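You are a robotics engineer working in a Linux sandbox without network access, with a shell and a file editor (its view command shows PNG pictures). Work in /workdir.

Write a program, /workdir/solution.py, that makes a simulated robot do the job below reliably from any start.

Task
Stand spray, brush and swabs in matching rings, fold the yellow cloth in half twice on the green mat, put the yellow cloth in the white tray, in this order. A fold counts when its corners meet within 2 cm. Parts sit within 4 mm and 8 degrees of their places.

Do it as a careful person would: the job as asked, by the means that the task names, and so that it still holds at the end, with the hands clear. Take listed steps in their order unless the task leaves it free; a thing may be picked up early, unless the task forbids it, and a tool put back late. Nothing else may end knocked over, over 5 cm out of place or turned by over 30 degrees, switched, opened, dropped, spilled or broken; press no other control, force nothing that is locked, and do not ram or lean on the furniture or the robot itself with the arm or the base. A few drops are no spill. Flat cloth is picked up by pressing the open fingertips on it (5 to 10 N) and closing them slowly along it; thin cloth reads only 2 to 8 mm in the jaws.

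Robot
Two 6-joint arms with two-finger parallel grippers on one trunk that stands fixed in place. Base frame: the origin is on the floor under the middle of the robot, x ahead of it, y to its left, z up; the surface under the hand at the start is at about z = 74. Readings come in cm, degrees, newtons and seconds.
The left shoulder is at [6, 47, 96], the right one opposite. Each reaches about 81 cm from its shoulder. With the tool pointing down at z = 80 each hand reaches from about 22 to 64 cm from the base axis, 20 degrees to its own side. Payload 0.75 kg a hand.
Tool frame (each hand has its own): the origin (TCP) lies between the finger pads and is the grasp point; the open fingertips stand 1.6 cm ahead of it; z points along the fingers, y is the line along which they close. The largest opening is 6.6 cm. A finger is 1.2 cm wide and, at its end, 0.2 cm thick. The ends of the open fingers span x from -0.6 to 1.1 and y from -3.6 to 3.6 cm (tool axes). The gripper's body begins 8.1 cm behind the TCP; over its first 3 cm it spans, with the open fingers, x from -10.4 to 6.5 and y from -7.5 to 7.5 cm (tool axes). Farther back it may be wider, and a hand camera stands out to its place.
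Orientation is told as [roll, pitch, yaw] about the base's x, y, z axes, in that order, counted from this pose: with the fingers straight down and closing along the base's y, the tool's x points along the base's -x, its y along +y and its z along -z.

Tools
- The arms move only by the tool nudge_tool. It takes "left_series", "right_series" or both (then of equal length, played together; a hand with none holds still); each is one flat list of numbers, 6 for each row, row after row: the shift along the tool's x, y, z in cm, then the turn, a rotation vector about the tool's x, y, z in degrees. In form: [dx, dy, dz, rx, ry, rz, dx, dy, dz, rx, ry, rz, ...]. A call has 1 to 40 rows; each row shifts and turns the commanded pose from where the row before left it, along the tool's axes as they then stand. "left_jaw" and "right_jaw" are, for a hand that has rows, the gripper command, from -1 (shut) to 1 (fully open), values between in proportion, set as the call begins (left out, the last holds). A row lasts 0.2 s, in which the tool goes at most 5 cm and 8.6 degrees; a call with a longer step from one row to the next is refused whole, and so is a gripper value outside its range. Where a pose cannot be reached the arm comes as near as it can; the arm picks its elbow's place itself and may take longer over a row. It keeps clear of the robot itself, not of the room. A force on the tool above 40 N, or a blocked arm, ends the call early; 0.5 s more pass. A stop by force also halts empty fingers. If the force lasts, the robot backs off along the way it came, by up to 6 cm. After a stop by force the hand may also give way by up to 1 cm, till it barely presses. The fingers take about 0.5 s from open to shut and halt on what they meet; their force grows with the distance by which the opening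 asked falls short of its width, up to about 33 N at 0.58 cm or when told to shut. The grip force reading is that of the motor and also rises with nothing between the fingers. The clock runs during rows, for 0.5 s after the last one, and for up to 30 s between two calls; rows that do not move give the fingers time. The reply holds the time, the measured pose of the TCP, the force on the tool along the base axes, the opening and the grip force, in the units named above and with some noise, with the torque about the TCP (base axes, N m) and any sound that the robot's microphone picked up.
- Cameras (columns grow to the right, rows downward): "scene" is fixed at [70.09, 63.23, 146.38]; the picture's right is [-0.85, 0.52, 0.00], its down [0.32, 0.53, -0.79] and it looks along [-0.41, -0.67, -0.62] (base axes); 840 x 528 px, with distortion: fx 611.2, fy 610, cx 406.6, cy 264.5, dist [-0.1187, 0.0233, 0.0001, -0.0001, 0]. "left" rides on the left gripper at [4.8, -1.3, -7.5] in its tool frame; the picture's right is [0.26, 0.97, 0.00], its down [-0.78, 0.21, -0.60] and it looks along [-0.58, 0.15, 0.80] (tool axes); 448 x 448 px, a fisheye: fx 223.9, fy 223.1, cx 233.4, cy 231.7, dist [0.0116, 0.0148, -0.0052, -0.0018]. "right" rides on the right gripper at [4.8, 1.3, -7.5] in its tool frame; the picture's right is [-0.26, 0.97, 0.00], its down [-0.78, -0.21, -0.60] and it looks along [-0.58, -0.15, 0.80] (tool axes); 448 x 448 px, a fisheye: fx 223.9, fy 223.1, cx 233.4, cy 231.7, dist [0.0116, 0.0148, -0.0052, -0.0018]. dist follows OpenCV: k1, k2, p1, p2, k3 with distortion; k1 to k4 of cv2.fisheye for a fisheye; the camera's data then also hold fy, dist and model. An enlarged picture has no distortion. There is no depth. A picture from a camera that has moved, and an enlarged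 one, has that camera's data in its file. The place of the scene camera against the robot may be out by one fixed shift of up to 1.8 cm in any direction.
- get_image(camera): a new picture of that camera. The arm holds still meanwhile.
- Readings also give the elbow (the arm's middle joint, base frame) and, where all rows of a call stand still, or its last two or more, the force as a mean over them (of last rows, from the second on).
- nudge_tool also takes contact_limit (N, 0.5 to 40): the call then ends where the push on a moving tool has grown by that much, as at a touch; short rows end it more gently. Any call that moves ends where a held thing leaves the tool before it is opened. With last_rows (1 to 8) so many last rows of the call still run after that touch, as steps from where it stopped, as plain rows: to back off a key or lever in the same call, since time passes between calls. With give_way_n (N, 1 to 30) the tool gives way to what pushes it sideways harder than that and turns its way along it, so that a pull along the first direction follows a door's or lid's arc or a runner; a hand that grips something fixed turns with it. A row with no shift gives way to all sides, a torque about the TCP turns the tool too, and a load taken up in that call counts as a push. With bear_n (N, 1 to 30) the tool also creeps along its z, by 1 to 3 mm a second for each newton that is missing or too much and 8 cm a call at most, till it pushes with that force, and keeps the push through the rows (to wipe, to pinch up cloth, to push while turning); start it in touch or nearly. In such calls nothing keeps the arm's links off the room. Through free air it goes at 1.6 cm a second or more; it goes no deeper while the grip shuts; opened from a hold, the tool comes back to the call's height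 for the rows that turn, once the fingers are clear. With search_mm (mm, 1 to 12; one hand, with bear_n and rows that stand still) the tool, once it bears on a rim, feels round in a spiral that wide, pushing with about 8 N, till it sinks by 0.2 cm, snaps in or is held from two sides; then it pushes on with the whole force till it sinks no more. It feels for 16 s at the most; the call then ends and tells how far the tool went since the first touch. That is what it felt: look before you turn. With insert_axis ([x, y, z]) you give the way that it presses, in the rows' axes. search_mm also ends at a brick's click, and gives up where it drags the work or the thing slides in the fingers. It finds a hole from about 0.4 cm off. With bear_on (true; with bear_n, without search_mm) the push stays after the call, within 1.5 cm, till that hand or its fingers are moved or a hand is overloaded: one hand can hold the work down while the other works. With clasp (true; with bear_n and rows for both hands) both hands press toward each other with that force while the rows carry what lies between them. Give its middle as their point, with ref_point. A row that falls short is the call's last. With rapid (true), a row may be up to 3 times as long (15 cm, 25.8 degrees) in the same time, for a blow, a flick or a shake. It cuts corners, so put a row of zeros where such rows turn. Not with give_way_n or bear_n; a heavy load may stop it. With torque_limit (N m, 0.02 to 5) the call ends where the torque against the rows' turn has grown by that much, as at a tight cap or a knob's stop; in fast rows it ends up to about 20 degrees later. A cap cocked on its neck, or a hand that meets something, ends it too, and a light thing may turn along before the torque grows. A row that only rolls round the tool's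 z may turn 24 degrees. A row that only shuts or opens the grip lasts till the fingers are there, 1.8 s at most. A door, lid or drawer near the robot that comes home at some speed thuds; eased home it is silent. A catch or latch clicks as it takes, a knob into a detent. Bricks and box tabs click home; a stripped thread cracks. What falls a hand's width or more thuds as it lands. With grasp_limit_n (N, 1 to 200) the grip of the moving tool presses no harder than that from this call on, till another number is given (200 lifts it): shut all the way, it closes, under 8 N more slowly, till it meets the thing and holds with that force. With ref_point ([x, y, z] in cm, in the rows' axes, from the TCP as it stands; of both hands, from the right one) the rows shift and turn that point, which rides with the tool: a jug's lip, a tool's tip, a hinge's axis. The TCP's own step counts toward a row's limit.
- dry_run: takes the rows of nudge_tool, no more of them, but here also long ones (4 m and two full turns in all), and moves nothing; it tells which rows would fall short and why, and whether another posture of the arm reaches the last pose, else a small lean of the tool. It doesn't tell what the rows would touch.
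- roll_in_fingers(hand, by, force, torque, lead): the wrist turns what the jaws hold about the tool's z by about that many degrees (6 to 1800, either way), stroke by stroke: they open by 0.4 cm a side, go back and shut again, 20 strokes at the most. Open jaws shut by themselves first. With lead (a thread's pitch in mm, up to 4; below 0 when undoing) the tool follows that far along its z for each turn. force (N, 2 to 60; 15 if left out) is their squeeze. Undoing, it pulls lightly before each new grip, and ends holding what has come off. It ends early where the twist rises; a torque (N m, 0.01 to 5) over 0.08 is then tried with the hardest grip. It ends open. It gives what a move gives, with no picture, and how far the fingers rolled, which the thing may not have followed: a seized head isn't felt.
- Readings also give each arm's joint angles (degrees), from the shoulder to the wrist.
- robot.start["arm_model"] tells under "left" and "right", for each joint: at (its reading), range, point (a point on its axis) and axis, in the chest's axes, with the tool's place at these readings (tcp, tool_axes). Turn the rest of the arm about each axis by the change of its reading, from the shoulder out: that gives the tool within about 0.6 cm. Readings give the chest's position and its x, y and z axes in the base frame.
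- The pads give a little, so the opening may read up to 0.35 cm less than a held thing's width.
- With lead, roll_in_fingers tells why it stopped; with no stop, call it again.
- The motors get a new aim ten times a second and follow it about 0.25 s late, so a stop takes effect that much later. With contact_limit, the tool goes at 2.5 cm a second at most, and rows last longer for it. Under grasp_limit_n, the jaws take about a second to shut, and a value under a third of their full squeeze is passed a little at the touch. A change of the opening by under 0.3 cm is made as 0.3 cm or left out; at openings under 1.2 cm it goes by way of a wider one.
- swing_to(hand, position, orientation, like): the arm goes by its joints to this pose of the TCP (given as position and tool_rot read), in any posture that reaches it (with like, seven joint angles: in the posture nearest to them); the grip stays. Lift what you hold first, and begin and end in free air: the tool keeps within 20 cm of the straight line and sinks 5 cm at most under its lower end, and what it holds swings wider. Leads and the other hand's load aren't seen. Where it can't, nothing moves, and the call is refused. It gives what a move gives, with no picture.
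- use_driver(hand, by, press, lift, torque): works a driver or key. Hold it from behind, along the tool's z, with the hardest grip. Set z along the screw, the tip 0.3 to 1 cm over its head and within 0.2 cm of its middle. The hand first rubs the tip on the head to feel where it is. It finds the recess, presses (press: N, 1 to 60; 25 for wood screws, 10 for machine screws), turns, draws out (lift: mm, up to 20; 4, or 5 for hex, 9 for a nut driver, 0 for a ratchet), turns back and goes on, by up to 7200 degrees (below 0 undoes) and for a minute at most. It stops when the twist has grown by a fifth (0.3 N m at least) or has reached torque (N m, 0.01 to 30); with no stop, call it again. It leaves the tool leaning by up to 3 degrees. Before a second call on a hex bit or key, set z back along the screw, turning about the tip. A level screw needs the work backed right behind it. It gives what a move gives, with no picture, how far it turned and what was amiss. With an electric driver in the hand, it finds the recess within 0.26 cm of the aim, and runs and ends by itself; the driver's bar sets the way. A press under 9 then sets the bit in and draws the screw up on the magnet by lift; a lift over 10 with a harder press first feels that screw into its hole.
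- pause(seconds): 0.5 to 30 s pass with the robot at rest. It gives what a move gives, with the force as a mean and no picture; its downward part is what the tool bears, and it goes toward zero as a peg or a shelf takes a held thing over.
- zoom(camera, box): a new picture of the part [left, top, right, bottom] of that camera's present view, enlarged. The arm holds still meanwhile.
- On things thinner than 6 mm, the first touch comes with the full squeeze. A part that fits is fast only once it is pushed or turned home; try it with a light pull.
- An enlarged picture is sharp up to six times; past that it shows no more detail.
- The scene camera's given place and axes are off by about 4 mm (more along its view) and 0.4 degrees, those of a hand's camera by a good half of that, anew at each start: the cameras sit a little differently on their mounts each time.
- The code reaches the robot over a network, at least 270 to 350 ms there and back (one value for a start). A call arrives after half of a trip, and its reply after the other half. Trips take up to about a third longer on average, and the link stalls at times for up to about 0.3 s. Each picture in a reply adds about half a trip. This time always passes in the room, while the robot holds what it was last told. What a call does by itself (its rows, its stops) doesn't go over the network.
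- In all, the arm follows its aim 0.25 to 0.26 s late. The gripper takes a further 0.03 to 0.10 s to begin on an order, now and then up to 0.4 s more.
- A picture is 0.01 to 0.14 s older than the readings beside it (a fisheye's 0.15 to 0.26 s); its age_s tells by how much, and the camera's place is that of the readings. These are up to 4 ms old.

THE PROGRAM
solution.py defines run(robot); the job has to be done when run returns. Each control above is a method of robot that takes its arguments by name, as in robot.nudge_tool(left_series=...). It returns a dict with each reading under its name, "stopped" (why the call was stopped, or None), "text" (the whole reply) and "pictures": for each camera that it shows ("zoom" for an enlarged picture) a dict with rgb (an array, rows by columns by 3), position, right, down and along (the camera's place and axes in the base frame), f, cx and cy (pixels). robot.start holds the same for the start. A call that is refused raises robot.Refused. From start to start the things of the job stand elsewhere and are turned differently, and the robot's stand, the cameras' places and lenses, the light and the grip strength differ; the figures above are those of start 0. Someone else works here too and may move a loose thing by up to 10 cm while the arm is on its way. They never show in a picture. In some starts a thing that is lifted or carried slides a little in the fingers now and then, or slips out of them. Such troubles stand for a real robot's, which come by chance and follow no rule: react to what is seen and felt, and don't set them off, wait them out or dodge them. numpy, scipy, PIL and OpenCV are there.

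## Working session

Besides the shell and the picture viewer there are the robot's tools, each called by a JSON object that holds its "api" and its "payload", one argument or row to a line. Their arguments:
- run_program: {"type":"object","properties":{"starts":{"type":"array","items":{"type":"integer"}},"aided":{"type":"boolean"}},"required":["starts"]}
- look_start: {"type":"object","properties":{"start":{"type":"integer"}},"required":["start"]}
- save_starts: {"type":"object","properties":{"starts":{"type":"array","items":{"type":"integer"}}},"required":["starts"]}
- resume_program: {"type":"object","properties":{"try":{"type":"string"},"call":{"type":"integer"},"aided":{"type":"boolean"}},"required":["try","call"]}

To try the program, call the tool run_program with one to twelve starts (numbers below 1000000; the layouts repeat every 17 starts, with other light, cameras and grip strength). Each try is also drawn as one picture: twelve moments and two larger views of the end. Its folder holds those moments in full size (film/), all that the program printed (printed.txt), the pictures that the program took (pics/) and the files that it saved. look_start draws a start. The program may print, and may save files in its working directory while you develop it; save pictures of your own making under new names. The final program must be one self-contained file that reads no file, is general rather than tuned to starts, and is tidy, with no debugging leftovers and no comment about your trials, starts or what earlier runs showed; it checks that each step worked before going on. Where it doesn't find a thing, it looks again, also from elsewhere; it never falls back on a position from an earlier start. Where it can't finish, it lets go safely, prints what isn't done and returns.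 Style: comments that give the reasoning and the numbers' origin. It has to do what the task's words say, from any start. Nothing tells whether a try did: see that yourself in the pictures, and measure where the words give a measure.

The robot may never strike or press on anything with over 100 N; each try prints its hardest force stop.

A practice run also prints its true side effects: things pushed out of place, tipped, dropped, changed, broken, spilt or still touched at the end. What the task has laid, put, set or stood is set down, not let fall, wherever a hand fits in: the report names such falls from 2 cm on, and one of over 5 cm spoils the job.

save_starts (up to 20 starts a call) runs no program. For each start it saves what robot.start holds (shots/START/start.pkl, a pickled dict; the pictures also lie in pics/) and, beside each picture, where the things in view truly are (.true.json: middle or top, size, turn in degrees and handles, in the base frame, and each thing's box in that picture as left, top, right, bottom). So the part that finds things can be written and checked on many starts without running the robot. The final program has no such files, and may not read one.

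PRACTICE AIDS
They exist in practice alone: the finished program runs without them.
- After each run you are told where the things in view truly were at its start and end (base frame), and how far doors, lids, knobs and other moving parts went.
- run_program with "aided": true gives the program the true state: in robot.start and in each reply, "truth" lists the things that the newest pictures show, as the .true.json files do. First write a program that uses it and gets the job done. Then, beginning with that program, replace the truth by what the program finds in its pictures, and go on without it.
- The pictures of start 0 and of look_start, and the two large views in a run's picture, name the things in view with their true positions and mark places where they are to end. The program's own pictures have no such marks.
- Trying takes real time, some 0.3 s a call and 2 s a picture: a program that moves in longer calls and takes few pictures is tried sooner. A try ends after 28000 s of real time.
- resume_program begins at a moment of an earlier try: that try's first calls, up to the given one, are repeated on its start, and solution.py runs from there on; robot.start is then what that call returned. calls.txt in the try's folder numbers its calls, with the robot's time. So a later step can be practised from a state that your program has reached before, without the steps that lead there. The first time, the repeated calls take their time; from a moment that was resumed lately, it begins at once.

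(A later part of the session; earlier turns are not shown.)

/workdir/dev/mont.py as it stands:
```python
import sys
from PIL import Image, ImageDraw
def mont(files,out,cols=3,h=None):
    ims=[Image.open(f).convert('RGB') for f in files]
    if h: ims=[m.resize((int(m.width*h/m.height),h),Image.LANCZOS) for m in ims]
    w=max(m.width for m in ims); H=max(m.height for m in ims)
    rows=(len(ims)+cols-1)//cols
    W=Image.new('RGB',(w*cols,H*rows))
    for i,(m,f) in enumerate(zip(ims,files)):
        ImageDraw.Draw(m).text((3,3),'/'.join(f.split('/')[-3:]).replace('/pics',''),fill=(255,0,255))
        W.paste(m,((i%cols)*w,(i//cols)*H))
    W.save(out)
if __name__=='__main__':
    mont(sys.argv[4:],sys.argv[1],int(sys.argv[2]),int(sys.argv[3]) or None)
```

{"api": "run_program", "payload": {
  "starts": [0,17,34,51,68,85,102,119,136,153,170,187],
  "aided": true
}}

```text
start 0: the program ran to its end; ended at 40 s after 28 calls; force stops 0; side effects: none; picture: runs/006_start0/film.png
truly, at the start (base frame, cm): screen spray middle [61.4, -45.0, 79.6], turned 40.0 degrees; dust brush middle [69.0, -16.5, 78.2], turned 88.0 degrees; swab tube middle [67.9, -31.0, 78.0], turned -88.0 degrees; yellow cloth middle [46.0, 7.0, 74.3], its own corners [[27.6, 22.0, 74.3], [31.1, -10.2, 74.3], [63.3, -7.4, 74.3], [59.8, 24.8, 74.3]], 100% lying open; green mat top [47.3, 8.0, 74.2], turned 90.0 degrees; white tray top [39.1, -25.0, 74.4], turned 90.0 degrees; battery cell middle [34.8, -43.0, 75.5], turned -90.0 degrees; battery cell middle [38.8, -43.0, 75.5], turned 90.0 degrees; white tray middle [41.8, -25.0, 75.7], turned -90.0 degrees; battery cell middle [42.8, -43.0, 75.5], turned 90.0 degrees; battery cell middle [46.8, -43.0, 75.5],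 turned -90.0 degrees; cell rest middle [44.8, -43.0, 74.5], turned -90.0 degrees; battery cell middle [50.8, -43.0, 75.5], turned -90.0 degrees; battery cell middle [54.8, -43.0, 75.5], turned 90.0 degrees; lower battery shell middle [44.8, -64.0, 74.6], turned -90.0 degrees
truly, at the end (base frame, cm): screen spray middle [61.4, -45.0, 79.6], turned 40.0 degrees; dust brush middle [69.0, -16.5, 78.2], turned 88.0 degrees; swab tube middle [67.9, -31.0, 78.0], turned -88.0 degrees; yellow cloth middle [35.4, 6.3, 74.5], its own corners [[28.0, 21.9, 74.3], [32.2, -10.2, 74.3], [34.5, -9.3, 75.1], [30.9, 21.4, 74.6]], 45% lying open; green mat top [47.3, 8.0, 74.2], turned 90.0 degrees; white tray top [39.1, -25.0, 74.4], turned 90.0 degrees; white tray middle [41.8, -25.0, 75.7], turned -90.0 degrees; battery cell middle [34.8, -43.0, 75.5], turned -90.0 degrees; battery cell middle [38.8, -43.0, 75.5], turned 90.0 degrees; battery cell middle [42.8, -43.0, 75.5], turned 90.0 degrees; cell rest middle [44.8, -43.0, 74.5], turned -90.0 degrees; battery cell middle [46.8, -43.0, 75.5], turned -90.0 degrees; battery cell middle [50.8, -43.0, 75.5], turned -90.0 degrees; battery cell middle [54.8, -43.0, 75.5], turned 90.0 degrees

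start 17: the program ran to its end; ended at 43 s after 31 calls; force stops 0; side effects: none; picture: runs/006_start17/film.png
truly, at the start (base frame, cm): screen spray middle [61.4, -45.0, 79.6], turned 40.0 degrees; dust brush middle [69.0, -16.5, 78.2], turned 88.0 degrees; swab tube middle [67.9, -31.0, 78.0], turned -88.0 degrees; yellow cloth middle [46.0, 7.0, 74.3], its own corners [[27.6, 22.0, 74.3], [31.1, -10.2, 74.3], [63.3, -7.4, 74.3], [59.8, 24.8, 74.3]], 100% lying open; green mat top [47.3, 8.0, 74.2], turned 90.0 degrees; white tray top [39.1, -25.0, 74.4], turned 90.0 degrees; battery cell middle [38.8, -43.0, 75.5], turned 90.0 degrees; battery cell middle [42.8, -43.0, 75.5], turned 90.0 degrees; battery cell middle [34.8, -43.0, 75.5], turned -90.0 degrees; battery cell middle [46.8, -43.0, 75.5], turned -90.0 degrees; cell rest middle [44.8, -43.0, 74.5], turned -90.0 degrees; battery cell middle [50.8, -43.0, 75.5], turned -90.0 degrees; battery cell middle [54.8, -43.0, 75.5], turned 90.0 degrees; white tray middle [41.8, -25.0, 75.7], turned -90.0 degrees; lower battery shell middle [44.8, -64.0, 74.6], turned -90.0 degrees; upper battery shell middle [56.3, -64.0, 74.7], turned -90.0 degrees
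truly, at the end (base frame, cm): screen spray middle [61.4, -45.0, 79.6], turned 40.0 degrees; dust brush middle [69.0, -16.5, 78.2], turned 88.0 degrees; swab tube middle [67.9, -31.0, 78.0], turned -88.0 degrees; yellow cloth middle [35.9, 6.0, 74.6], its own corners [[28.1, 21.7, 74.3], [32.2, -10.4, 74.3], [35.4, -9.8, 74.6], [31.6, 20.4, 74.6]], 43% lying open; green mat top [47.3, 8.0, 74.2], turned 90.0 degrees; white tray top [39.1, -25.0, 74.4], turned 90.0 degrees; white tray middle [41.8, -25.0, 75.7], turned -90.0 degrees; battery cell middle [34.8, -43.0, 75.5], turned -90.0 degrees; battery cell middle [38.8, -43.0, 75.5], turned 90.0 degrees; battery cell middle [42.8, -43.0, 75.5], turned 90.0 degrees; cell rest middle [44.8, -43.0, 74.5], turned -90.0 degrees; battery cell middle [46.8, -43.0, 75.5], turned -90.0 degrees; battery cell middle [50.8, -43.0, 75.5], turned -90.0 degrees; battery cell middle [54.8, -43.0, 75.5], turned 90.0 degrees

start 34: the program ran to its end; ended at 47 s after 32 calls; force stops 0; side effects: none; picture: runs/006_start34/film.png
truly, at the start (base frame, cm): screen spray middle [61.4, -45.0, 79.6], turned 40.0 degrees; dust brush middle [69.0, -16.5, 78.2], turned 88.0 degrees; swab tube middle [67.9, -31.0, 78.0], turned -88.0 degrees; yellow cloth middle [46.0, 7.0, 74.3], its own corners [[27.6, 22.0, 74.3], [31.1, -10.2, 74.3], [63.3, -7.4, 74.3], [59.8, 24.8, 74.3]], 100% lying open; green mat top [47.3, 8.0, 74.2], turned 90.0 degrees; white tray top [39.1, -25.0, 74.4], turned 90.0 degrees; minus contact middle [35.6, -83.1, 75.5], turned -90.0 degrees; bridge contact middle [42.2, -83.1, 75.5], turned -90.0 degrees; contact rest middle [44.8, -85.5, 74.5], turned -90.0 degrees; lower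 battery shell middle [44.8, -64.0, 74.6], turned -90.0 degrees; white tray middle [41.8, -25.0, 75.7], turned -90.0 degrees; upper battery shell middle [56.3, -64.0, 74.7], turned -90.0 degrees; battery cell middle [34.8, -43.0, 75.5], turned -90.0 degrees; battery cell middle [38.8, -43.0, 75.5], turned 90.0 degrees; battery cell middle [42.8, -43.0, 75.5], turned 90.0 degrees
truly, at the end (base frame, cm): screen spray middle [61.4, -45.0, 79.6], turned 40.0 degrees; dust brush middle [69.0, -16.5, 78.2], turned 88.0 degrees; swab tube middle [67.9, -31.0, 78.0], turned -88.0 degrees; yellow cloth middle [36.2, 6.0, 74.6], its own corners [[27.7, 21.8, 74.3], [31.7, -10.3, 74.3], [36.9, -9.2, 74.6], [33.0, 20.8, 74.7]], 41% lying open; green mat top [47.3, 8.0, 74.2], turned 90.0 degrees; white tray top [39.1, -25.0, 74.4], turned 90.0 degrees; white tray middle [41.8, -25.0, 75.7], turned -90.0 degrees; battery cell middle [34.8, -43.0, 75.5], turned -90.0 degrees; battery cell middle [38.8, -43.0, 75.5], turned 90.0 degrees; battery cell middle [42.8, -43.0, 75.5], turned 90.0 degrees; cell rest middle [44.8, -43.0, 74.5], turned -90.0 degrees; battery cell middle [46.8, -43.0, 75.5], turned -90.0 degrees; battery cell middle [50.8, -43.0, 75.5], turned -90.0 degrees; battery cell middle [54.8, -43.0, 75.5], turned 90.0 degrees; port board middle [48.8, 58.8, 75.6], turned -90.0 degrees

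start 51: the program ran to its end; ended at 40 s after 29 calls; force stops 0; side effects: none; picture: runs/006_start51/film.png
truly, at the start (base frame, cm): screen spray middle [61.4, -45.0, 79.6], turned 40.0 degrees; dust brush middle [69.0, -16.5, 78.2], turned 88.0 degrees; swab tube middle [67.9, -31.0, 78.0], turned -88.0 degrees; yellow cloth middle [46.0, 7.0, 74.3], its own corners [[27.6, 22.0, 74.3], [31.1, -10.2, 74.3], [63.3, -7.4, 74.3], [59.8, 24.8, 74.3]], 100% lying open; green mat top [47.3, 8.0, 74.2], turned 90.0 degrees; white tray top [39.1, -25.0, 74.4], turned 90.0 degrees; battery cell middle [42.8, -43.0, 75.5], turned 90.0 degrees; battery cell middle [38.8, -43.0, 75.5], turned 90.0 degrees; battery cell middle [46.8, -43.0, 75.5], turned -90.0 degrees; battery cell middle [34.8, -43.0, 75.5], turned -90.0 degrees; cell rest middle [44.8, -43.0, 74.5], turned -90.0 degrees; battery cell middle [50.8, -43.0, 75.5], turned -90.0 degrees; battery cell middle [54.8, -43.0, 75.5], turned 90.0 degrees; white tray middle [41.8, -25.0, 75.7], turned -90.0 degrees; lower battery shell middle [44.8, -64.0, 74.6], turned -90.0 degrees; upper battery shell middle [56.3, -64.0, 74.7], turned -90.0 degrees
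truly, at the end (base frame, cm): screen spray middle [61.4, -45.0, 79.6], turned 40.0 degrees; dust brush middle [69.0, -16.5, 78.2], turned 88.0 degrees; swab tube middle [67.9, -31.0, 78.0], turned -88.0 degrees; yellow cloth middle [34.9, 6.2, 74.6], its own corners [[28.1, 22.1, 74.3], [31.5, -10.1, 74.3], [33.2, -8.5, 74.8], [31.1, 21.0, 74.6]], 46% lying open; green mat top [47.3, 8.0, 74.2], turned 90.0 degrees; white tray top [39.1, -25.0, 74.4], turned 90.0 degrees; white tray middle [41.8, -25.0, 75.7], turned -90.0 degrees; battery cell middle [34.8, -43.0, 75.5], turned -90.0 degrees; battery cell middle [38.8, -43.0, 75.5], turned 90.0 degrees; battery cell middle [42.8, -43.0, 75.5], turned 90.0 degrees; cell rest middle [44.8, -43.0, 74.5], turned -90.0 degrees; battery cell middle [46.8, -43.0, 75.5], turned -90.0 degrees; battery cell middle [50.8, -43.0, 75.5], turned -90.0 degrees; battery cell middle [54.8, -43.0, 75.5], turned 90.0 degrees; port board middle [48.8, 58.8, 75.6], turned -90.0 degrees

start 68: the program ran to its end; ended at 43 s after 31 calls; force stops 0; side effects: none; picture: runs/006_start68/film.png
truly, at the start (base frame, cm): screen spray middle [61.4, -45.0, 79.6], turned 40.0 degrees; dust brush middle [69.0, -16.5, 78.2], turned 88.0 degrees; swab tube middle [67.9, -31.0, 78.0], turned -88.0 degrees; yellow cloth middle [46.0, 7.0, 74.3], its own corners [[27.6, 22.0, 74.3], [31.1, -10.2, 74.3], [63.3, -7.4, 74.3], [59.8, 24.8, 74.3]], 100% lying open; green mat top [47.3, 8.0, 74.2], turned 90.0 degrees; white tray top [39.1, -25.0, 74.4], turned 90.0 degrees; minus contact middle [35.6, -83.1, 75.5], turned -90.0 degrees; bridge contact middle [42.2, -83.1, 75.5], turned -90.0 degrees; contact rest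 middle [44.8, -85.5, 74.5], turned -90.0 degrees; lower battery shell middle [44.8, -64.0, 74.6], turned -90.0 degrees; white tray middle [41.8, -25.0, 75.7], turned -90.0 degrees; upper battery shell middle [56.3, -64.0, 74.7], turned -90.0 degrees; battery cell middle [34.8, -43.0, 75.5], turned -90.0 degrees; battery cell middle [38.8, -43.0, 75.5], turned 90.0 degrees; battery cell middle [42.8, -43.0, 75.5], turned 90.0 degrees
truly, at the end (base frame, cm): screen spray middle [61.4, -45.0, 79.6], turned 40.0 degrees; dust brush middle [69.0, -16.5, 78.2], turned 88.0 degrees; swab tube middle [67.9, -31.0, 78.0], turned -88.0 degrees; yellow cloth middle [34.7, 5.9, 74.6], its own corners [[28.0, 22.0, 74.3], [31.6, -10.2, 74.3], [33.9, -9.0, 75.0], [31.6, 20.7, 74.6]], 45% lying open; green mat top [47.3, 8.0, 74.2], turned 90.0 degrees; white tray top [39.1, -25.0, 74.4], turned 90.0 degrees; white tray middle [41.8, -25.0, 75.7], turned -90.0 degrees; battery cell middle [34.8, -43.0, 75.5], turned -90.0 degrees; battery cell middle [38.8, -43.0, 75.5], turned 90.0 degrees; battery cell middle [42.8, -43.0, 75.5], turned 90.0 degrees; cell rest middle [44.8, -43.0, 74.5], turned -90.0 degrees; battery cell middle [46.8, -43.0, 75.5], turned -90.0 degrees; battery cell middle [50.8, -43.0, 75.5], turned -90.0 degrees; battery cell middle [54.8, -43.0, 75.5], turned 90.0 degrees; port board middle [48.8, 58.8, 75.6], turned -90.0 degrees

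start 85: the program ran to its end; ended at 47 s after 32 calls; force stops 0; side effects: none; picture: runs/006_start85/film.png
truly, at the start (base frame, cm): screen spray middle [61.4, -45.0, 79.6], turned 40.0 degrees; dust brush middle [69.0, -16.5, 78.2], turned 88.0 degrees; swab tube middle [68.0, -30.9, 78.0], turned -88.0 degrees; yellow cloth middle [46.0, 7.0, 74.3], its own corners [[27.6, 22.0, 74.3], [31.1, -10.1, 74.3], [63.3, -7.3, 74.3], [59.8, 24.8, 74.3]], 100% lying open; green mat top [47.3, 8.0, 74.2], turned 90.0 degrees; white tray top [39.1, -25.0, 74.4], turned 90.0 degrees; minus contact middle [35.6, -83.1, 75.5], turned -90.0 degrees; bridge contact middle [42.2, -83.1, 75.5], turned -90.0 degrees; contact rest middle [44.8, -85.5, 74.5], turned -90.0 degrees; lower battery shell middle [44.8, -64.0, 74.6], turned -90.0 degrees; white tray middle [41.8, -25.0, 75.7], turned -90.0 degrees; upper battery shell middle [56.3, -64.0, 74.7], turned -90.0 degrees; battery cell middle [34.8, -43.0, 75.5], turned -90.0 degrees
truly, at the end (base frame, cm): screen spray middle [61.4, -45.0, 79.6], turned 40.0 degrees; dust brush middle [69.0, -16.5, 78.2], turned 88.0 degrees; swab tube middle [68.0, -30.9, 78.0], turned -88.0 degrees; yellow cloth middle [34.3, 6.4, 74.7], its own corners [[28.2, 22.3, 74.3], [31.9, -9.9, 74.3], [34.4, -6.9, 74.7], [30.6, 18.8, 74.4]], 43% lying open; green mat top [47.3, 8.0, 74.2], turned 90.0 degrees; white tray top [39.1, -25.0, 74.4], turned 90.0 degrees; white tray middle [41.8, -25.0, 75.7], turned -90.0 degrees; battery cell middle [34.8, -43.0, 75.5], turned -90.0 degrees; battery cell middle [38.8, -43.0, 75.5], turned 90.0 degrees; battery cell middle [42.8, -43.0, 75.5], turned 90.0 degrees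; cell rest middle [44.8, -43.0, 74.5], turned -90.0 degrees; battery cell middle [46.8, -43.0, 75.5], turned -90.0 degrees; battery cell middle [50.8, -43.0, 75.5], turned -90.0 degrees; battery cell middle [54.8, -43.0, 75.5], turned 90.0 degrees

start 102: the program ran to its end; ended at 46 s after 29 calls; force stops 0; side effects: none; picture: runs/006_start102/film.png
truly, at the start (base frame, cm): screen spray middle [61.4, -45.0, 79.6], turned 40.0 degrees; dust brush middle [69.0, -16.5, 78.2], turned 88.0 degrees; swab tube middle [67.9, -31.0, 78.0], turned -88.0 degrees; yellow cloth middle [46.0, 7.0, 74.3], its own corners [[27.6, 22.0, 74.3], [31.1, -10.2, 74.3], [63.3, -7.4, 74.3], [59.8, 24.8, 74.3]], 100% lying open; green mat top [47.3, 8.0, 74.2], turned 90.0 degrees; white tray top [39.1, -25.0, 74.4], turned 90.0 degrees; minus contact middle [35.6, -83.1, 75.5], turned -90.0 degrees; bridge contact middle [42.2, -83.1, 75.5], turned -90.0 degrees; contact rest middle [44.8, -85.5, 74.5], turned -90.0 degrees; lower battery shell middle [44.8, -64.0, 74.6], turned -90.0 degrees; white tray middle [41.8, -25.0, 75.7], turned -90.0 degrees; upper battery shell middle [56.3, -64.0, 74.7], turned -90.0 degrees; battery cell middle [34.8, -43.0, 75.5], turned -90.0 degrees; battery cell middle [38.8, -43.0, 75.5], turned 90.0 degrees
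truly, at the end (base frame, cm): screen spray middle [61.4, -45.0, 79.6], turned 40.0 degrees; dust brush middle [69.0, -16.5, 78.2], turned 88.0 degrees; swab tube middle [67.9, -31.0, 78.0], turned -88.0 degrees; yellow cloth middle [39.8, 9.5, 74.8], its own corners [[28.3, 22.0, 74.3], [33.8, -9.9, 74.3], [57.6, 9.1, 74.3], [30.6, 20.9, 76.7]], 60% lying open; green mat top [47.3, 8.0, 74.2], turned 90.0 degrees; white tray top [39.1, -25.0, 74.4], turned 90.0 degrees; white tray middle [41.8, -25.0, 75.7], turned -90.0 degrees; battery cell middle [34.8, -43.0, 75.5], turned -90.0 degrees; battery cell middle [38.8, -43.0, 75.5], turned 90.0 degrees; battery cell middle [42.8, -43.0, 75.5], turned 90.0 degrees; cell rest middle [44.8, -43.0, 74.5], turned -90.0 degrees; battery cell middle [46.8, -43.0, 75.5], turned -90.0 degrees; battery cell middle [50.8, -43.0, 75.5], turned -90.0 degrees; battery cell middle [54.8, -43.0, 75.5], turned 90.0 degrees

start 119: the program ran to its end; ended at 50 s after 31 calls; force stops 0; side effects: none; picture: runs/006_start119/film.png
truly, at the start (base frame, cm): screen spray middle [61.4, -45.0, 79.6], turned 40.0 degrees; dust brush middle [69.0, -16.5, 78.2], turned 88.0 degrees; swab tube middle [67.9, -31.0, 78.0], turned -88.0 degrees; yellow cloth middle [46.0, 7.0, 74.3], its own corners [[27.6, 22.0, 74.3], [31.1, -10.2, 74.3], [63.3, -7.4, 74.3], [59.8, 24.8, 74.3]], 100% lying open; green mat top [47.3, 8.0, 74.2], turned 90.0 degrees; white tray top [39.1, -25.0, 74.4], turned 90.0 degrees; battery cell middle [42.8, -43.0, 75.5], turned 90.0 degrees; battery cell middle [38.8, -43.0, 75.5], turned 90.0 degrees; battery cell middle [46.8, -43.0, 75.5], turned -90.0 degrees; battery cell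 middle [34.8, -43.0, 75.5], turned -90.0 degrees; battery cell middle [50.8, -43.0, 75.5], turned -90.0 degrees; cell rest middle [44.8, -43.0, 74.5], turned -90.0 degrees; battery cell middle [54.8, -43.0, 75.5], turned 90.0 degrees; white tray middle [41.8, -25.0, 75.7], turned -90.0 degrees; lower battery shell middle [44.8, -64.0, 74.6], turned -90.0 degrees; upper battery shell middle [56.3, -64.0, 74.7], turned -90.0 degrees
truly, at the end (base frame, cm): screen spray middle [61.4, -45.0, 79.6], turned 40.0 degrees; dust brush middle [69.0, -16.5, 78.2], turned 88.0 degrees; swab tube middle [67.9, -31.0, 78.0], turned -88.0 degrees; yellow cloth middle [36.6, 6.0, 74.6], its own corners [[28.8, 21.8, 74.3], [32.8, -10.4, 74.3], [35.6, -9.5, 74.7], [31.7, 20.4, 74.6]], 43% lying open; green mat top [47.3, 8.0, 74.2], turned 90.0 degrees; white tray top [39.1, -25.0, 74.4], turned 90.0 degrees; white tray middle [41.8, -25.0, 75.7], turned -90.0 degrees; battery cell middle [34.8, -43.0, 75.5], turned -90.0 degrees; battery cell middle [38.8, -43.0, 75.5], turned 90.0 degrees; battery cell middle [42.8, -43.0, 75.5], turned 90.0 degrees; cell rest middle [44.8, -43.0, 74.5], turned -90.0 degrees; battery cell middle [46.8, -43.0, 75.5], turned -90.0 degrees; battery cell middle [50.8, -43.0, 75.5], turned -90.0 degrees; battery cell middle [54.8, -43.0, 75.5], turned 90.0 degrees; port board middle [48.8, 58.8, 75.6], turned -90.0 degrees

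start 136: the program ran to its end; ended at 48 s after 32 calls; force stops 0; side effects: none; picture: runs/006_start136/film.png
truly, at the start (base frame, cm): screen spray middle [61.4, -45.0, 79.6], turned 40.0 degrees; dust brush middle [69.0, -16.5, 78.2], turned 88.0 degrees; swab tube middle [67.9, -31.0, 78.0], turned -88.0 degrees; yellow cloth middle [46.0, 7.0, 74.3], its own corners [[27.6, 22.0, 74.3], [31.1, -10.2, 74.3], [63.3, -7.4, 74.3], [59.8, 24.8, 74.3]], 100% lying open; green mat top [47.3, 8.0, 74.2], turned 90.0 degrees; white tray top [39.1, -25.0, 74.4], turned 90.0 degrees; minus contact middle [35.6, -83.1, 75.5], turned -90.0 degrees; bridge contact middle [42.2, -83.1, 75.5], turned -90.0 degrees; contact rest middle [44.8, -85.5, 74.5], turned -90.0 degrees; lower battery shell middle [44.8, -64.0, 74.6], turned -90.0 degrees; white tray middle [41.8, -25.0, 75.7], turned -90.0 degrees; upper battery shell middle [56.3, -64.0, 74.7], turned -90.0 degrees; battery cell middle [34.8, -43.0, 75.5], turned -90.0 degrees; battery cell middle [38.8, -43.0, 75.5], turned 90.0 degrees
truly, at the end (base frame, cm): screen spray middle [61.4, -45.0, 79.6], turned 40.0 degrees; dust brush middle [69.0, -16.5, 78.2], turned 88.0 degrees; swab tube middle [67.9, -31.0, 78.0], turned -88.0 degrees; yellow cloth middle [36.2, 5.8, 74.6], its own corners [[28.6, 21.7, 74.3], [32.6, -10.4, 74.3], [37.0, -9.7, 74.6], [32.5, 20.1, 74.6]], 42% lying open; green mat top [47.3, 8.0, 74.2], turned 90.0 degrees; white tray top [39.1, -25.0, 74.4], turned 90.0 degrees; white tray middle [41.8, -25.0, 75.7], turned -90.0 degrees; battery cell middle [34.8, -43.0, 75.5], turned -90.0 degrees; battery cell middle [38.8, -43.0, 75.5], turned 90.0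 degrees; battery cell middle [42.8, -43.0, 75.5], turned 90.0 degrees; cell rest middle [44.8, -43.0, 74.5], turned -90.0 degrees; battery cell middle [46.8, -43.0, 75.5], turned -90.0 degrees; battery cell middle [50.8, -43.0, 75.5], turned -90.0 degrees; battery cell middle [54.8, -43.0, 75.5], turned 90.0 degrees

start 153: the program ran to its end; ended at 44 s after 29 calls; force stops 0; side effects: none; picture: runs/006_start153/film.png
truly, at the start (base frame, cm): screen spray middle [61.4, -45.0, 79.6], turned 40.0 degrees; dust brush middle [69.0, -16.5, 78.2], turned 88.0 degrees; swab tube middle [67.9, -31.0, 78.0], turned -88.0 degrees; yellow cloth middle [46.0, 7.0, 74.3], its own corners [[27.6, 22.0, 74.3], [31.1, -10.2, 74.3], [63.3, -7.4, 74.3], [59.8, 24.8, 74.3]], 100% lying open; green mat top [47.3, 8.0, 74.2], turned 90.0 degrees; white tray top [39.1, -25.0, 74.4], turned 90.0 degrees; white tray middle [41.8, -25.0, 75.7], turned -90.0 degrees; battery cell middle [42.8, -43.0, 75.5], turned 90.0 degrees; battery cell middle [38.8, -43.0, 75.5], turned 90.0 degrees; battery cell middle [46.8, -43.0, 75.5], turned -90.0 degrees; battery cell middle [34.8, -43.0, 75.5], turned -90.0 degrees; cell rest middle [44.8, -43.0, 74.5], turned -90.0 degrees; battery cell middle [50.8, -43.0, 75.5], turned -90.0 degrees; battery cell middle [54.8, -43.0, 75.5], turned 90.0 degrees
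truly, at the end (base frame, cm): screen spray middle [61.4, -45.0, 79.6], turned 40.0 degrees; dust brush middle [69.0, -16.5, 78.2], turned 88.0 degrees; swab tube middle [67.9, -31.0, 78.0], turned -88.0 degrees; yellow cloth middle [35.1, 5.8, 74.5], its own corners [[28.2, 21.9, 74.3], [31.7, -10.3, 74.3], [33.5, -9.0, 74.6], [30.2, 20.6, 74.6]], 47% lying open; green mat top [47.3, 8.0, 74.2], turned 90.0 degrees; white tray top [39.1, -25.0, 74.4], turned 90.0 degrees; white tray middle [41.8, -25.0, 75.7], turned -90.0 degrees; battery cell middle [34.8, -43.0, 75.5], turned -90.0 degrees; battery cell middle [38.8, -43.0, 75.5], turned 90.0 degrees; battery cell middle [42.8, -43.0, 75.5], turned 90.0 degrees; cell rest middle [44.8, -43.0, 74.5], turned -90.0 degrees; battery cell middle [46.8, -43.0, 75.5], turned -90.0 degrees; battery cell middle [50.8, -43.0, 75.5], turned -90.0 degrees; battery cell middle [54.8, -43.0, 75.5], turned 90.0 degrees; port board middle [48.8, 58.8, 75.6], turned -90.0 degrees

start 170: the program ran to its end; ended at 44 s after 31 calls; force stops 0; side effects: none; picture: runs/006_start170/film.png
truly, at the start (base frame, cm): screen spray middle [61.4, -45.0, 79.6], turned 40.0 degrees; dust brush middle [69.0, -16.5, 78.2], turned 88.0 degrees; swab tube middle [67.9, -31.0, 78.0], turned -88.0 degrees; yellow cloth middle [46.0, 7.0, 74.3], its own corners [[27.6, 22.0, 74.3], [31.1, -10.2, 74.3], [63.3, -7.4, 74.3], [59.8, 24.8, 74.3]], 100% lying open; green mat top [47.3, 8.0, 74.2], turned 90.0 degrees; white tray top [39.1, -25.0, 74.4], turned 90.0 degrees; white tray middle [41.8, -25.0, 75.7], turned -90.0 degrees; battery cell middle [34.8, -43.0, 75.5], turned -90.0 degrees; battery cell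 middle [38.8, -43.0, 75.5], turned 90.0 degrees; battery cell middle [42.8, -43.0, 75.5], turned 90.0 degrees; battery cell middle [46.8, -43.0, 75.5], turned -90.0 degrees; cell rest middle [44.8, -43.0, 74.5], turned -90.0 degrees; battery cell middle [50.8, -43.0, 75.5], turned -90.0 degrees; battery cell middle [54.8, -43.0, 75.5], turned 90.0 degrees
truly, at the end (base frame, cm): screen spray middle [61.4, -45.0, 79.6], turned 40.0 degrees; dust brush middle [69.0, -16.5, 78.2], turned 88.0 degrees; swab tube middle [67.9, -31.0, 78.0], turned -88.0 degrees; yellow cloth middle [34.6, 6.0, 74.6], its own corners [[27.9, 21.9, 74.3], [31.6, -10.2, 74.3], [34.3, -8.1, 74.6], [31.4, 21.0, 74.6]], 45% lying open; green mat top [47.3, 8.0, 74.2], turned 90.0 degrees; white tray top [39.1, -25.0, 74.4], turned 90.0 degrees; white tray middle [41.8, -25.0, 75.7], turned -90.0 degrees; battery cell middle [34.8, -43.0, 75.5], turned -90.0 degrees; battery cell middle [38.8, -43.0, 75.5], turned 90.0 degrees; battery cell middle [42.8, -43.0, 75.5], turned 90.0 degrees; cell rest middle [44.8, -43.0, 74.5], turned -90.0 degrees; battery cell middle [46.8, -43.0, 75.5], turned -90.0 degrees; battery cell middle [50.8, -43.0, 75.5], turned -90.0 degrees; battery cell middle [54.8, -43.0, 75.5], turned 90.0 degrees

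start 187: the program ran to its end; ended at 49 s after 32 calls; force stops 0; side effects: none; picture: runs/006_start187/film.png
truly, at the start (base frame, cm): screen spray middle [61.4, -45.0, 79.6], turned 40.0 degrees; dust brush middle [69.0, -16.5, 78.2], turned 88.0 degrees; swab tube middle [67.9, -31.0, 78.0], turned -88.0 degrees; yellow cloth middle [46.0, 7.0, 74.3], its own corners [[27.6, 22.0, 74.3], [31.1, -10.2, 74.3], [63.3, -7.4, 74.3], [59.8, 24.8, 74.3]], 100% lying open; green mat top [47.3, 8.0, 74.2], turned 90.0 degrees; white tray top [39.1, -25.0, 74.4], turned 90.0 degrees; minus contact middle [35.6, -83.1, 75.5], turned -90.0 degrees; bridge contact middle [42.2, -83.1, 75.5], turned -90.0 degrees; contact rest middle [44.8, -85.5, 74.5], turned -90.0 degrees; lower battery shell middle [44.8, -64.0, 74.6], turned -90.0 degrees; white tray middle [41.8, -25.0, 75.7], turned -90.0 degrees; upper battery shell middle [56.3, -64.0, 74.7], turned -90.0 degrees
truly, at the end (base frame, cm): screen spray middle [61.4, -45.0, 79.6], turned 40.0 degrees; dust brush middle [69.0, -16.5, 78.2], turned 88.0 degrees; swab tube middle [67.9, -31.0, 78.0], turned -88.0 degrees; yellow cloth middle [35.2, 6.3, 74.6], its own corners [[28.0, 22.1, 74.3], [31.6, -9.9, 74.3], [34.2, -7.9, 74.8], [32.1, 19.3, 74.5]], 43% lying open; green mat top [47.3, 8.0, 74.2], turned 90.0 degrees; white tray top [39.1, -25.0, 74.4], turned 90.0 degrees; white tray middle [41.8, -25.0, 75.7], turned -90.0 degrees; battery cell middle [34.8, -43.0, 75.5], turned -90.0 degrees; battery cell middle [38.8, -43.0, 75.5], turned 90.0 degrees; battery cell middle [42.8, -43.0, 75.5], turned 90.0 degrees; cell rest middle [44.8, -43.0, 74.5], turned -90.0 degrees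; battery cell middle [46.8, -43.0, 75.5], turned -90.0 degrees; battery cell middle [50.8, -43.0, 75.5], turned -90.0 degrees; battery cell middle [54.8, -43.0, 75.5], turned 90.0 degrees
```

```bash
cd /workdir; for s in 0 17 34 51 68 85 102 119 136 153 170 187; do head -1 runs/006_start$s/out.txt; grep -E 'RESULT' runs/006_start$s/out.txt | sed 's/.*open/open/'; grep ' lift ' runs/006_start$s/out.txt | grep -o 'gap=[0-9.]*' | tr '\n' ' '; echo; done; cat runs/006_start51/out.txt | cut -c1-170;  python3 dev/mont.py /tmp/a.png 4 260 $(ls runs/006_start{0,51}/pics/*.png | grep -v -e /00[0-9]_ )
```

```text
{'phi': 45, 'd': 3.0, 'mode': 'inner'}
open 0.45 top 75.9 dL [ 2.9 -0.5] dR [2.3 0.9] max 32.4
gap=0.17 gap=0.11 
{'phi': 45, 'd': 4.3, 'mode': 'inner'}
open 0.43 top 76.4 dL [ 3.5 -1.3] dR [3.2 0.6] max 32.4
gap=0.28 gap=0.16 
{'phi': 45, 'd': 5.6, 'mode': 'inner'}
open 0.41 top 76.8 dL [ 5.3 -1. ] dR [5.2 1.1] max 32.3
gap=0.2 gap=0.2 
{'phi': 80, 'd': 3.0, 'mode': 'inner'}
open 0.46 top 76.9 dL [ 3.  -1.1] dR [1.7 1.6] max 32.4
gap=0.21 gap=0.21 
{'phi': 80, 'd': 4.3, 'mode': 'inner'}
open 0.45 top 76.0 dL [ 3.6 -1.3] dR [2.3 1.2] max 32.4
gap=0.23 gap=0.22 
{'phi': 80, 'd': 5.6, 'mode': 'inner'}
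open 0.43 top 77.2 dL [ 2.4 -3.5] dR [2.5 3. ] max 32.4
gap=0.23 gap=0.28 
{'phi': 45, 'd': 3.0, 'mode': 'sym'}
open 0.6 top 77.1 dL [ 2.3 -1.1] dR [23.8 19. ] max 32.4
gap=0.24 gap=0.0 
{'phi': 45, 'd': 4.3, 'mode': 'sym'}
open 0.43 top 76.4 dL [ 2.9 -1.4] dR [2.8 0.9] max 32.4
gap=0.22 gap=0.22 
{'phi': 45, 'd': 5.6, 'mode': 'sym'}
open 0.42 top 76.6 dL [ 3.9 -1.6] dR [4.4 0.7] max 32.5
gap=0.21 gap=0.21 
{'phi': 80, 'd': 3.0, 'mode': 'sym'}
open 0.47 top 76.2 dL [ 2.  -1.3] dR [1.8 1.3] max 32.4
gap=0.21 gap=0.21 
{'phi': 80, 'd': 4.3, 'mode': 'sym'}
open 0.45 top 76.0 dL [ 3.5 -0.9] dR [2.7 2.1] max 32.3
gap=0.23 gap=0.21 
{'phi': 80, 'd': 5.6, 'mode': 'sym'}
open 0.43 top 76.5 dL [ 4.1 -2.8] dR [2.6 2. ] max 32.2
gap=0.21 gap=0.21 
{'phi': 80, 'd': 3.0, 'mode': 'inner'}
locate left [ 0.48  0.3  -0.62  3.23 -0.51 -3.22] 270 326 0.13 [0.3  0.15 0.28 0.26 0.68 0.17]
locate right [-0.04 -0.22  0.43 -0.75  0.04  1.02] 300 347 0.15 [0.28 0.15 0.27 0.31 0.61 0.17]
 cloth [[27.6, 22.0, 74.3], [31.1, -10.2, 74.3], [63.3, -7.4, 74.3], [59.8, 24.8, 74.3]] open 1.0 top 74.5 dL [32.2  2.8] dR [32.2  2.8] max 46.2
left tilt 0
right tilt 32
locate left [-0.28 -0.19 -0.05 -0.27  0.58  0.25] 269 288 0.25 [0.06 0.05 0.08 0.54 0.26 0.17]
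locate right [ 0.47 -0.06 -0.59 -0.56  0.59 -0.42] 330 363 0.32 [0.06 0.02 0.03 0.18 0.25 0.18]
#9 near t=11.5 l p=[58.45 23.76 76.45] rot=[-1.7  0.1 -5. ] F=[-7.4, 2.7, 0.6] gap=4.0 gf=0.0 
#9 near t=11.5 r p=[60.88 -6.89 76.01] rot=[  1.7 -31.8  14.3] F=[0.9, 0.6, 2.0] gap=3.98 gf=0.0 
#11 bear t=15.5 l p=[58.6  23.72 75.3 ] rot=[-1.7  0.2 -5.4] F=[-11.0, 4.2, 8.7] gap=3.98 gf=0.2 
#11 bear t=15.5 r p=[61.02 -6.73 75.99] rot=[  2.  -32.1  14. ] F=[-13.9, -10.6, 9.2] gap=4.05 gf=0.9 
#13 step t=17.2 l p=[58.6  23.35 75.3 ] rot=[-1.6 -0.2 -5.2] F=[-8.5, 4.4, 8.9] gap=2.99 gf=0.1 
#13 step t=17.2 r p=[61.13 -6.44 75.96] rot=[  1.9 -32.3  13.9] F=[-9.6, -9.5, 8.1] gap=3.01 gf=0.1 
#14 step t=19.0 l p=[58.65 22.58 75.36] rot=[-2.  -0.4 -5.2] F=[-1.1, 0.2, 10.9] gap=1.08 gf=0.1 
#14 step t=19.0 r p=[61.06 -5.95 76.02] rot=[  2.1 -32.5  13.8] F=[-10.7, -9.6, 8.5] gap=2.0 gf=0.1 
#15 step t=20.6 l p=[58.7  22.3  75.35] rot=[-1.4 -0.6 -4.9] F=[-9.3, 6.5, 8.9] gap=0.23 gf=28.4 
#15 step t=20.6 r p=[61.09 -5.1  76.  ] rot=[  2.2 -32.7  13.8] F=[-10.8, -10.8, 10.0] gap=0.21 gf=28.5 
#16 shut t=22.0 l p=[58.71 22.28 75.35] rot=[-1.4 -0.6 -4.9] F=[-9.3, 6.2, 7.5] gap=0.23 gf=27.7 
#16 shut t=22.0 r p=[61.09 -5.08 76.  ] rot=[  2.2 -32.8  13.8] F=[-10.3, -9.5, 10.5] gap=0.21 gf=27.9 
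shut cloth [[28.1, 22.1, 74.3], [31.6, -10.1, 74.3], [62.9, -4.3, 74.3], [59.4, 22.2, 74.3]] open 0.99 top 75.6 dL [31.3  0.1] dR [31.3  5.8] max 43.7
#19 lift t=24.9 l p=[57.07 22.13 76.49] rot=[-0.6  1.4 -5. ] F=[8.6, -4.8, -2.5] gap=0.21 gf=28.4 
#19 lift t=24.9 r p=[59.19 -5.44 76.2 ] rot=[  0.7 -30.3  15. ] F=[8.8, 7.7, -3.7] gap=0.21 gf=28.0 
lift cloth [[28.1, 22.1, 74.3], [31.5, -10.1, 74.3], [60.9, -4.8, 74.4], [57.7, 22.1, 75.4]] open 0.94 top 76.5 dL [29.6  0. ] dR [29.4  5.3] max 42.4
#21 top t=28.7 l p=[43.75 20.92 86.47] rot=[-1.5  1.3 -4.9] F=[5.6, -3.3, -1.3] gap=0.21 gf=27.6 
#21 top t=28.7 r p=[45.84 -6.14 86.23] rot=[ -0.2 -30.7  14.9] F=[4.9, 6.2, -0.9] gap=0.21 gf=27.8 
#24 end t=33.8 l p=[29.69 19.11 77.08] rot=[-1.9 -0.3 -5. ] F=[1.2, -0.8, 1.1] gap=0.21 gf=28.0 
#24 end t=33.8 r p=[31.92 -7.29 77.27] rot=[  1.8 -32.2  13.9] F=[-0.6, 1.1, 1.7] gap=0.21 gf=27.9 
end cloth [[28.1, 22.1, 74.3], [31.5, -10.1, 74.3], [33.8, -6.6, 75.7], [30.5, 19.1, 76.0]] open 0.45 top 77.1 dL [ 2.4 -3. ] dR [2.3 3.5] max 32.4
RESULT cloth [[28.1, 22.1, 74.3], [31.5, -10.1, 74.3], [33.2, -8.5, 74.8], [31.1, 21.0, 74.6]] open 0.46 top 76.9 dL [ 3.  -1.1] dR [1.7 1.6] max 32.4Traceback (most recent call last):
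  File "/workdir/dev/mont.py", line 14, in <module>
    mont(sys.argv[4:],sys.argv[1],int(sys.argv[2]),int(sys.argv[3]) or None)
    ~~~~^^^^^^^^^^^^^^^^^^^^^^^^^^^^^^^^^^^^^^^^^^^^^^^^^^^^^^^^^^^^^^^^^^^^
  File "/workdir/dev/mont.py", line 6, in mont
    w=max(m.width for m in ims); H=max(m.height for m in ims)
ValueError: max() iterable argument is empty
```

View /tmp/a.png

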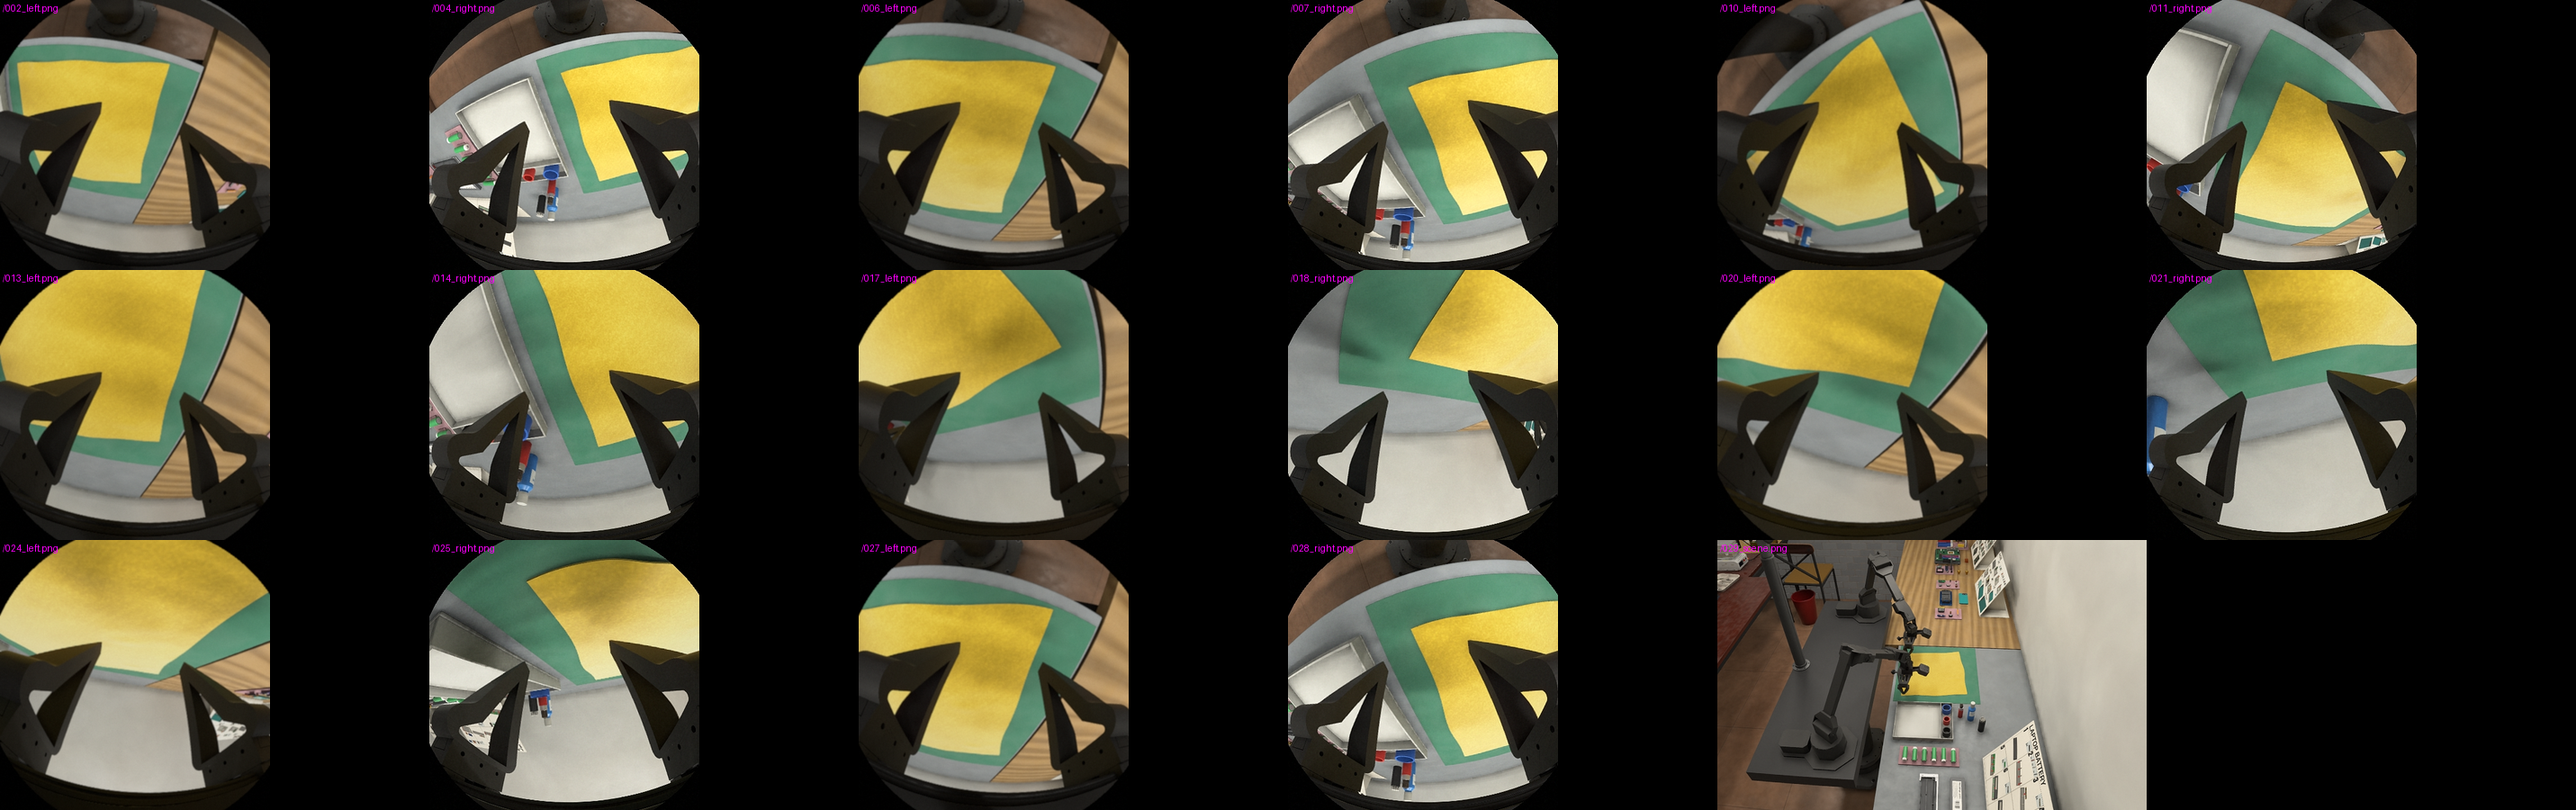

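```bash
cd /workdir; ls runs/006_start51 runs/006_start51/pics runs/006_start51/film runs/006_start0/pics; df -h . | tail -1
```

```text
runs/006_start0/pics:
000_left.json
000_left.png
000_right.json
000_right.png
000_scene.json
000_scene.png
002_left.json
002_left.png
003_right.json
003_right.png
006_left.json
006_left.png
007_right.json
007_right.png
013_right.json
013_right.png
019_right.json
019_right.png
020_zoom.json
020_zoom.png
023_zoom.json
023_zoom.png
025_zoom.json
025_zoom.png
029_zoom.json
029_zoom.png
034_zoom.json
034_zoom.png

runs/006_start51:
calls.txt
film
film.png
log.pkl
out.txt
pics
printed.txt
solution.py

runs/006_start51/film:
00_0s.png
01_6s.png
02_6s.png
03_11s.png
04_17s.png
05_22s.png
06_22s.png
07_29s.png
08_34s.png
09_40s.png
10_40s.png
11_40s.png

runs/006_start51/pics:
000_left.json
000_left.png
000_right.json
000_right.png
000_scene.json
000_scene.png
002_left.json
002_left.png
003_right.json
003_right.png
006_left.json
006_left.png
007_right.json
007_right.png
014_right.json
014_right.png
020_right.json
020_right.png
022_zoom.json
022_zoom.png
024_zoom.json
024_zoom.png
027_zoom.json
027_zoom.png
031_zoom.json
031_zoom.png
036_zoom.json
036_zoom.png
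/dev/vda        252G  1.6G   80G   2% /
```

```bash
cd /workdir; python3 dev/mont.py /tmp/a.png 4 280 $(ls runs/006_start{0,51}/pics/*.png | grep -v -e 'pics/00[0-9]_') runs/006_start{17,153}/pics/03[3-9]_zoom.png
```

```text
(no output)
```

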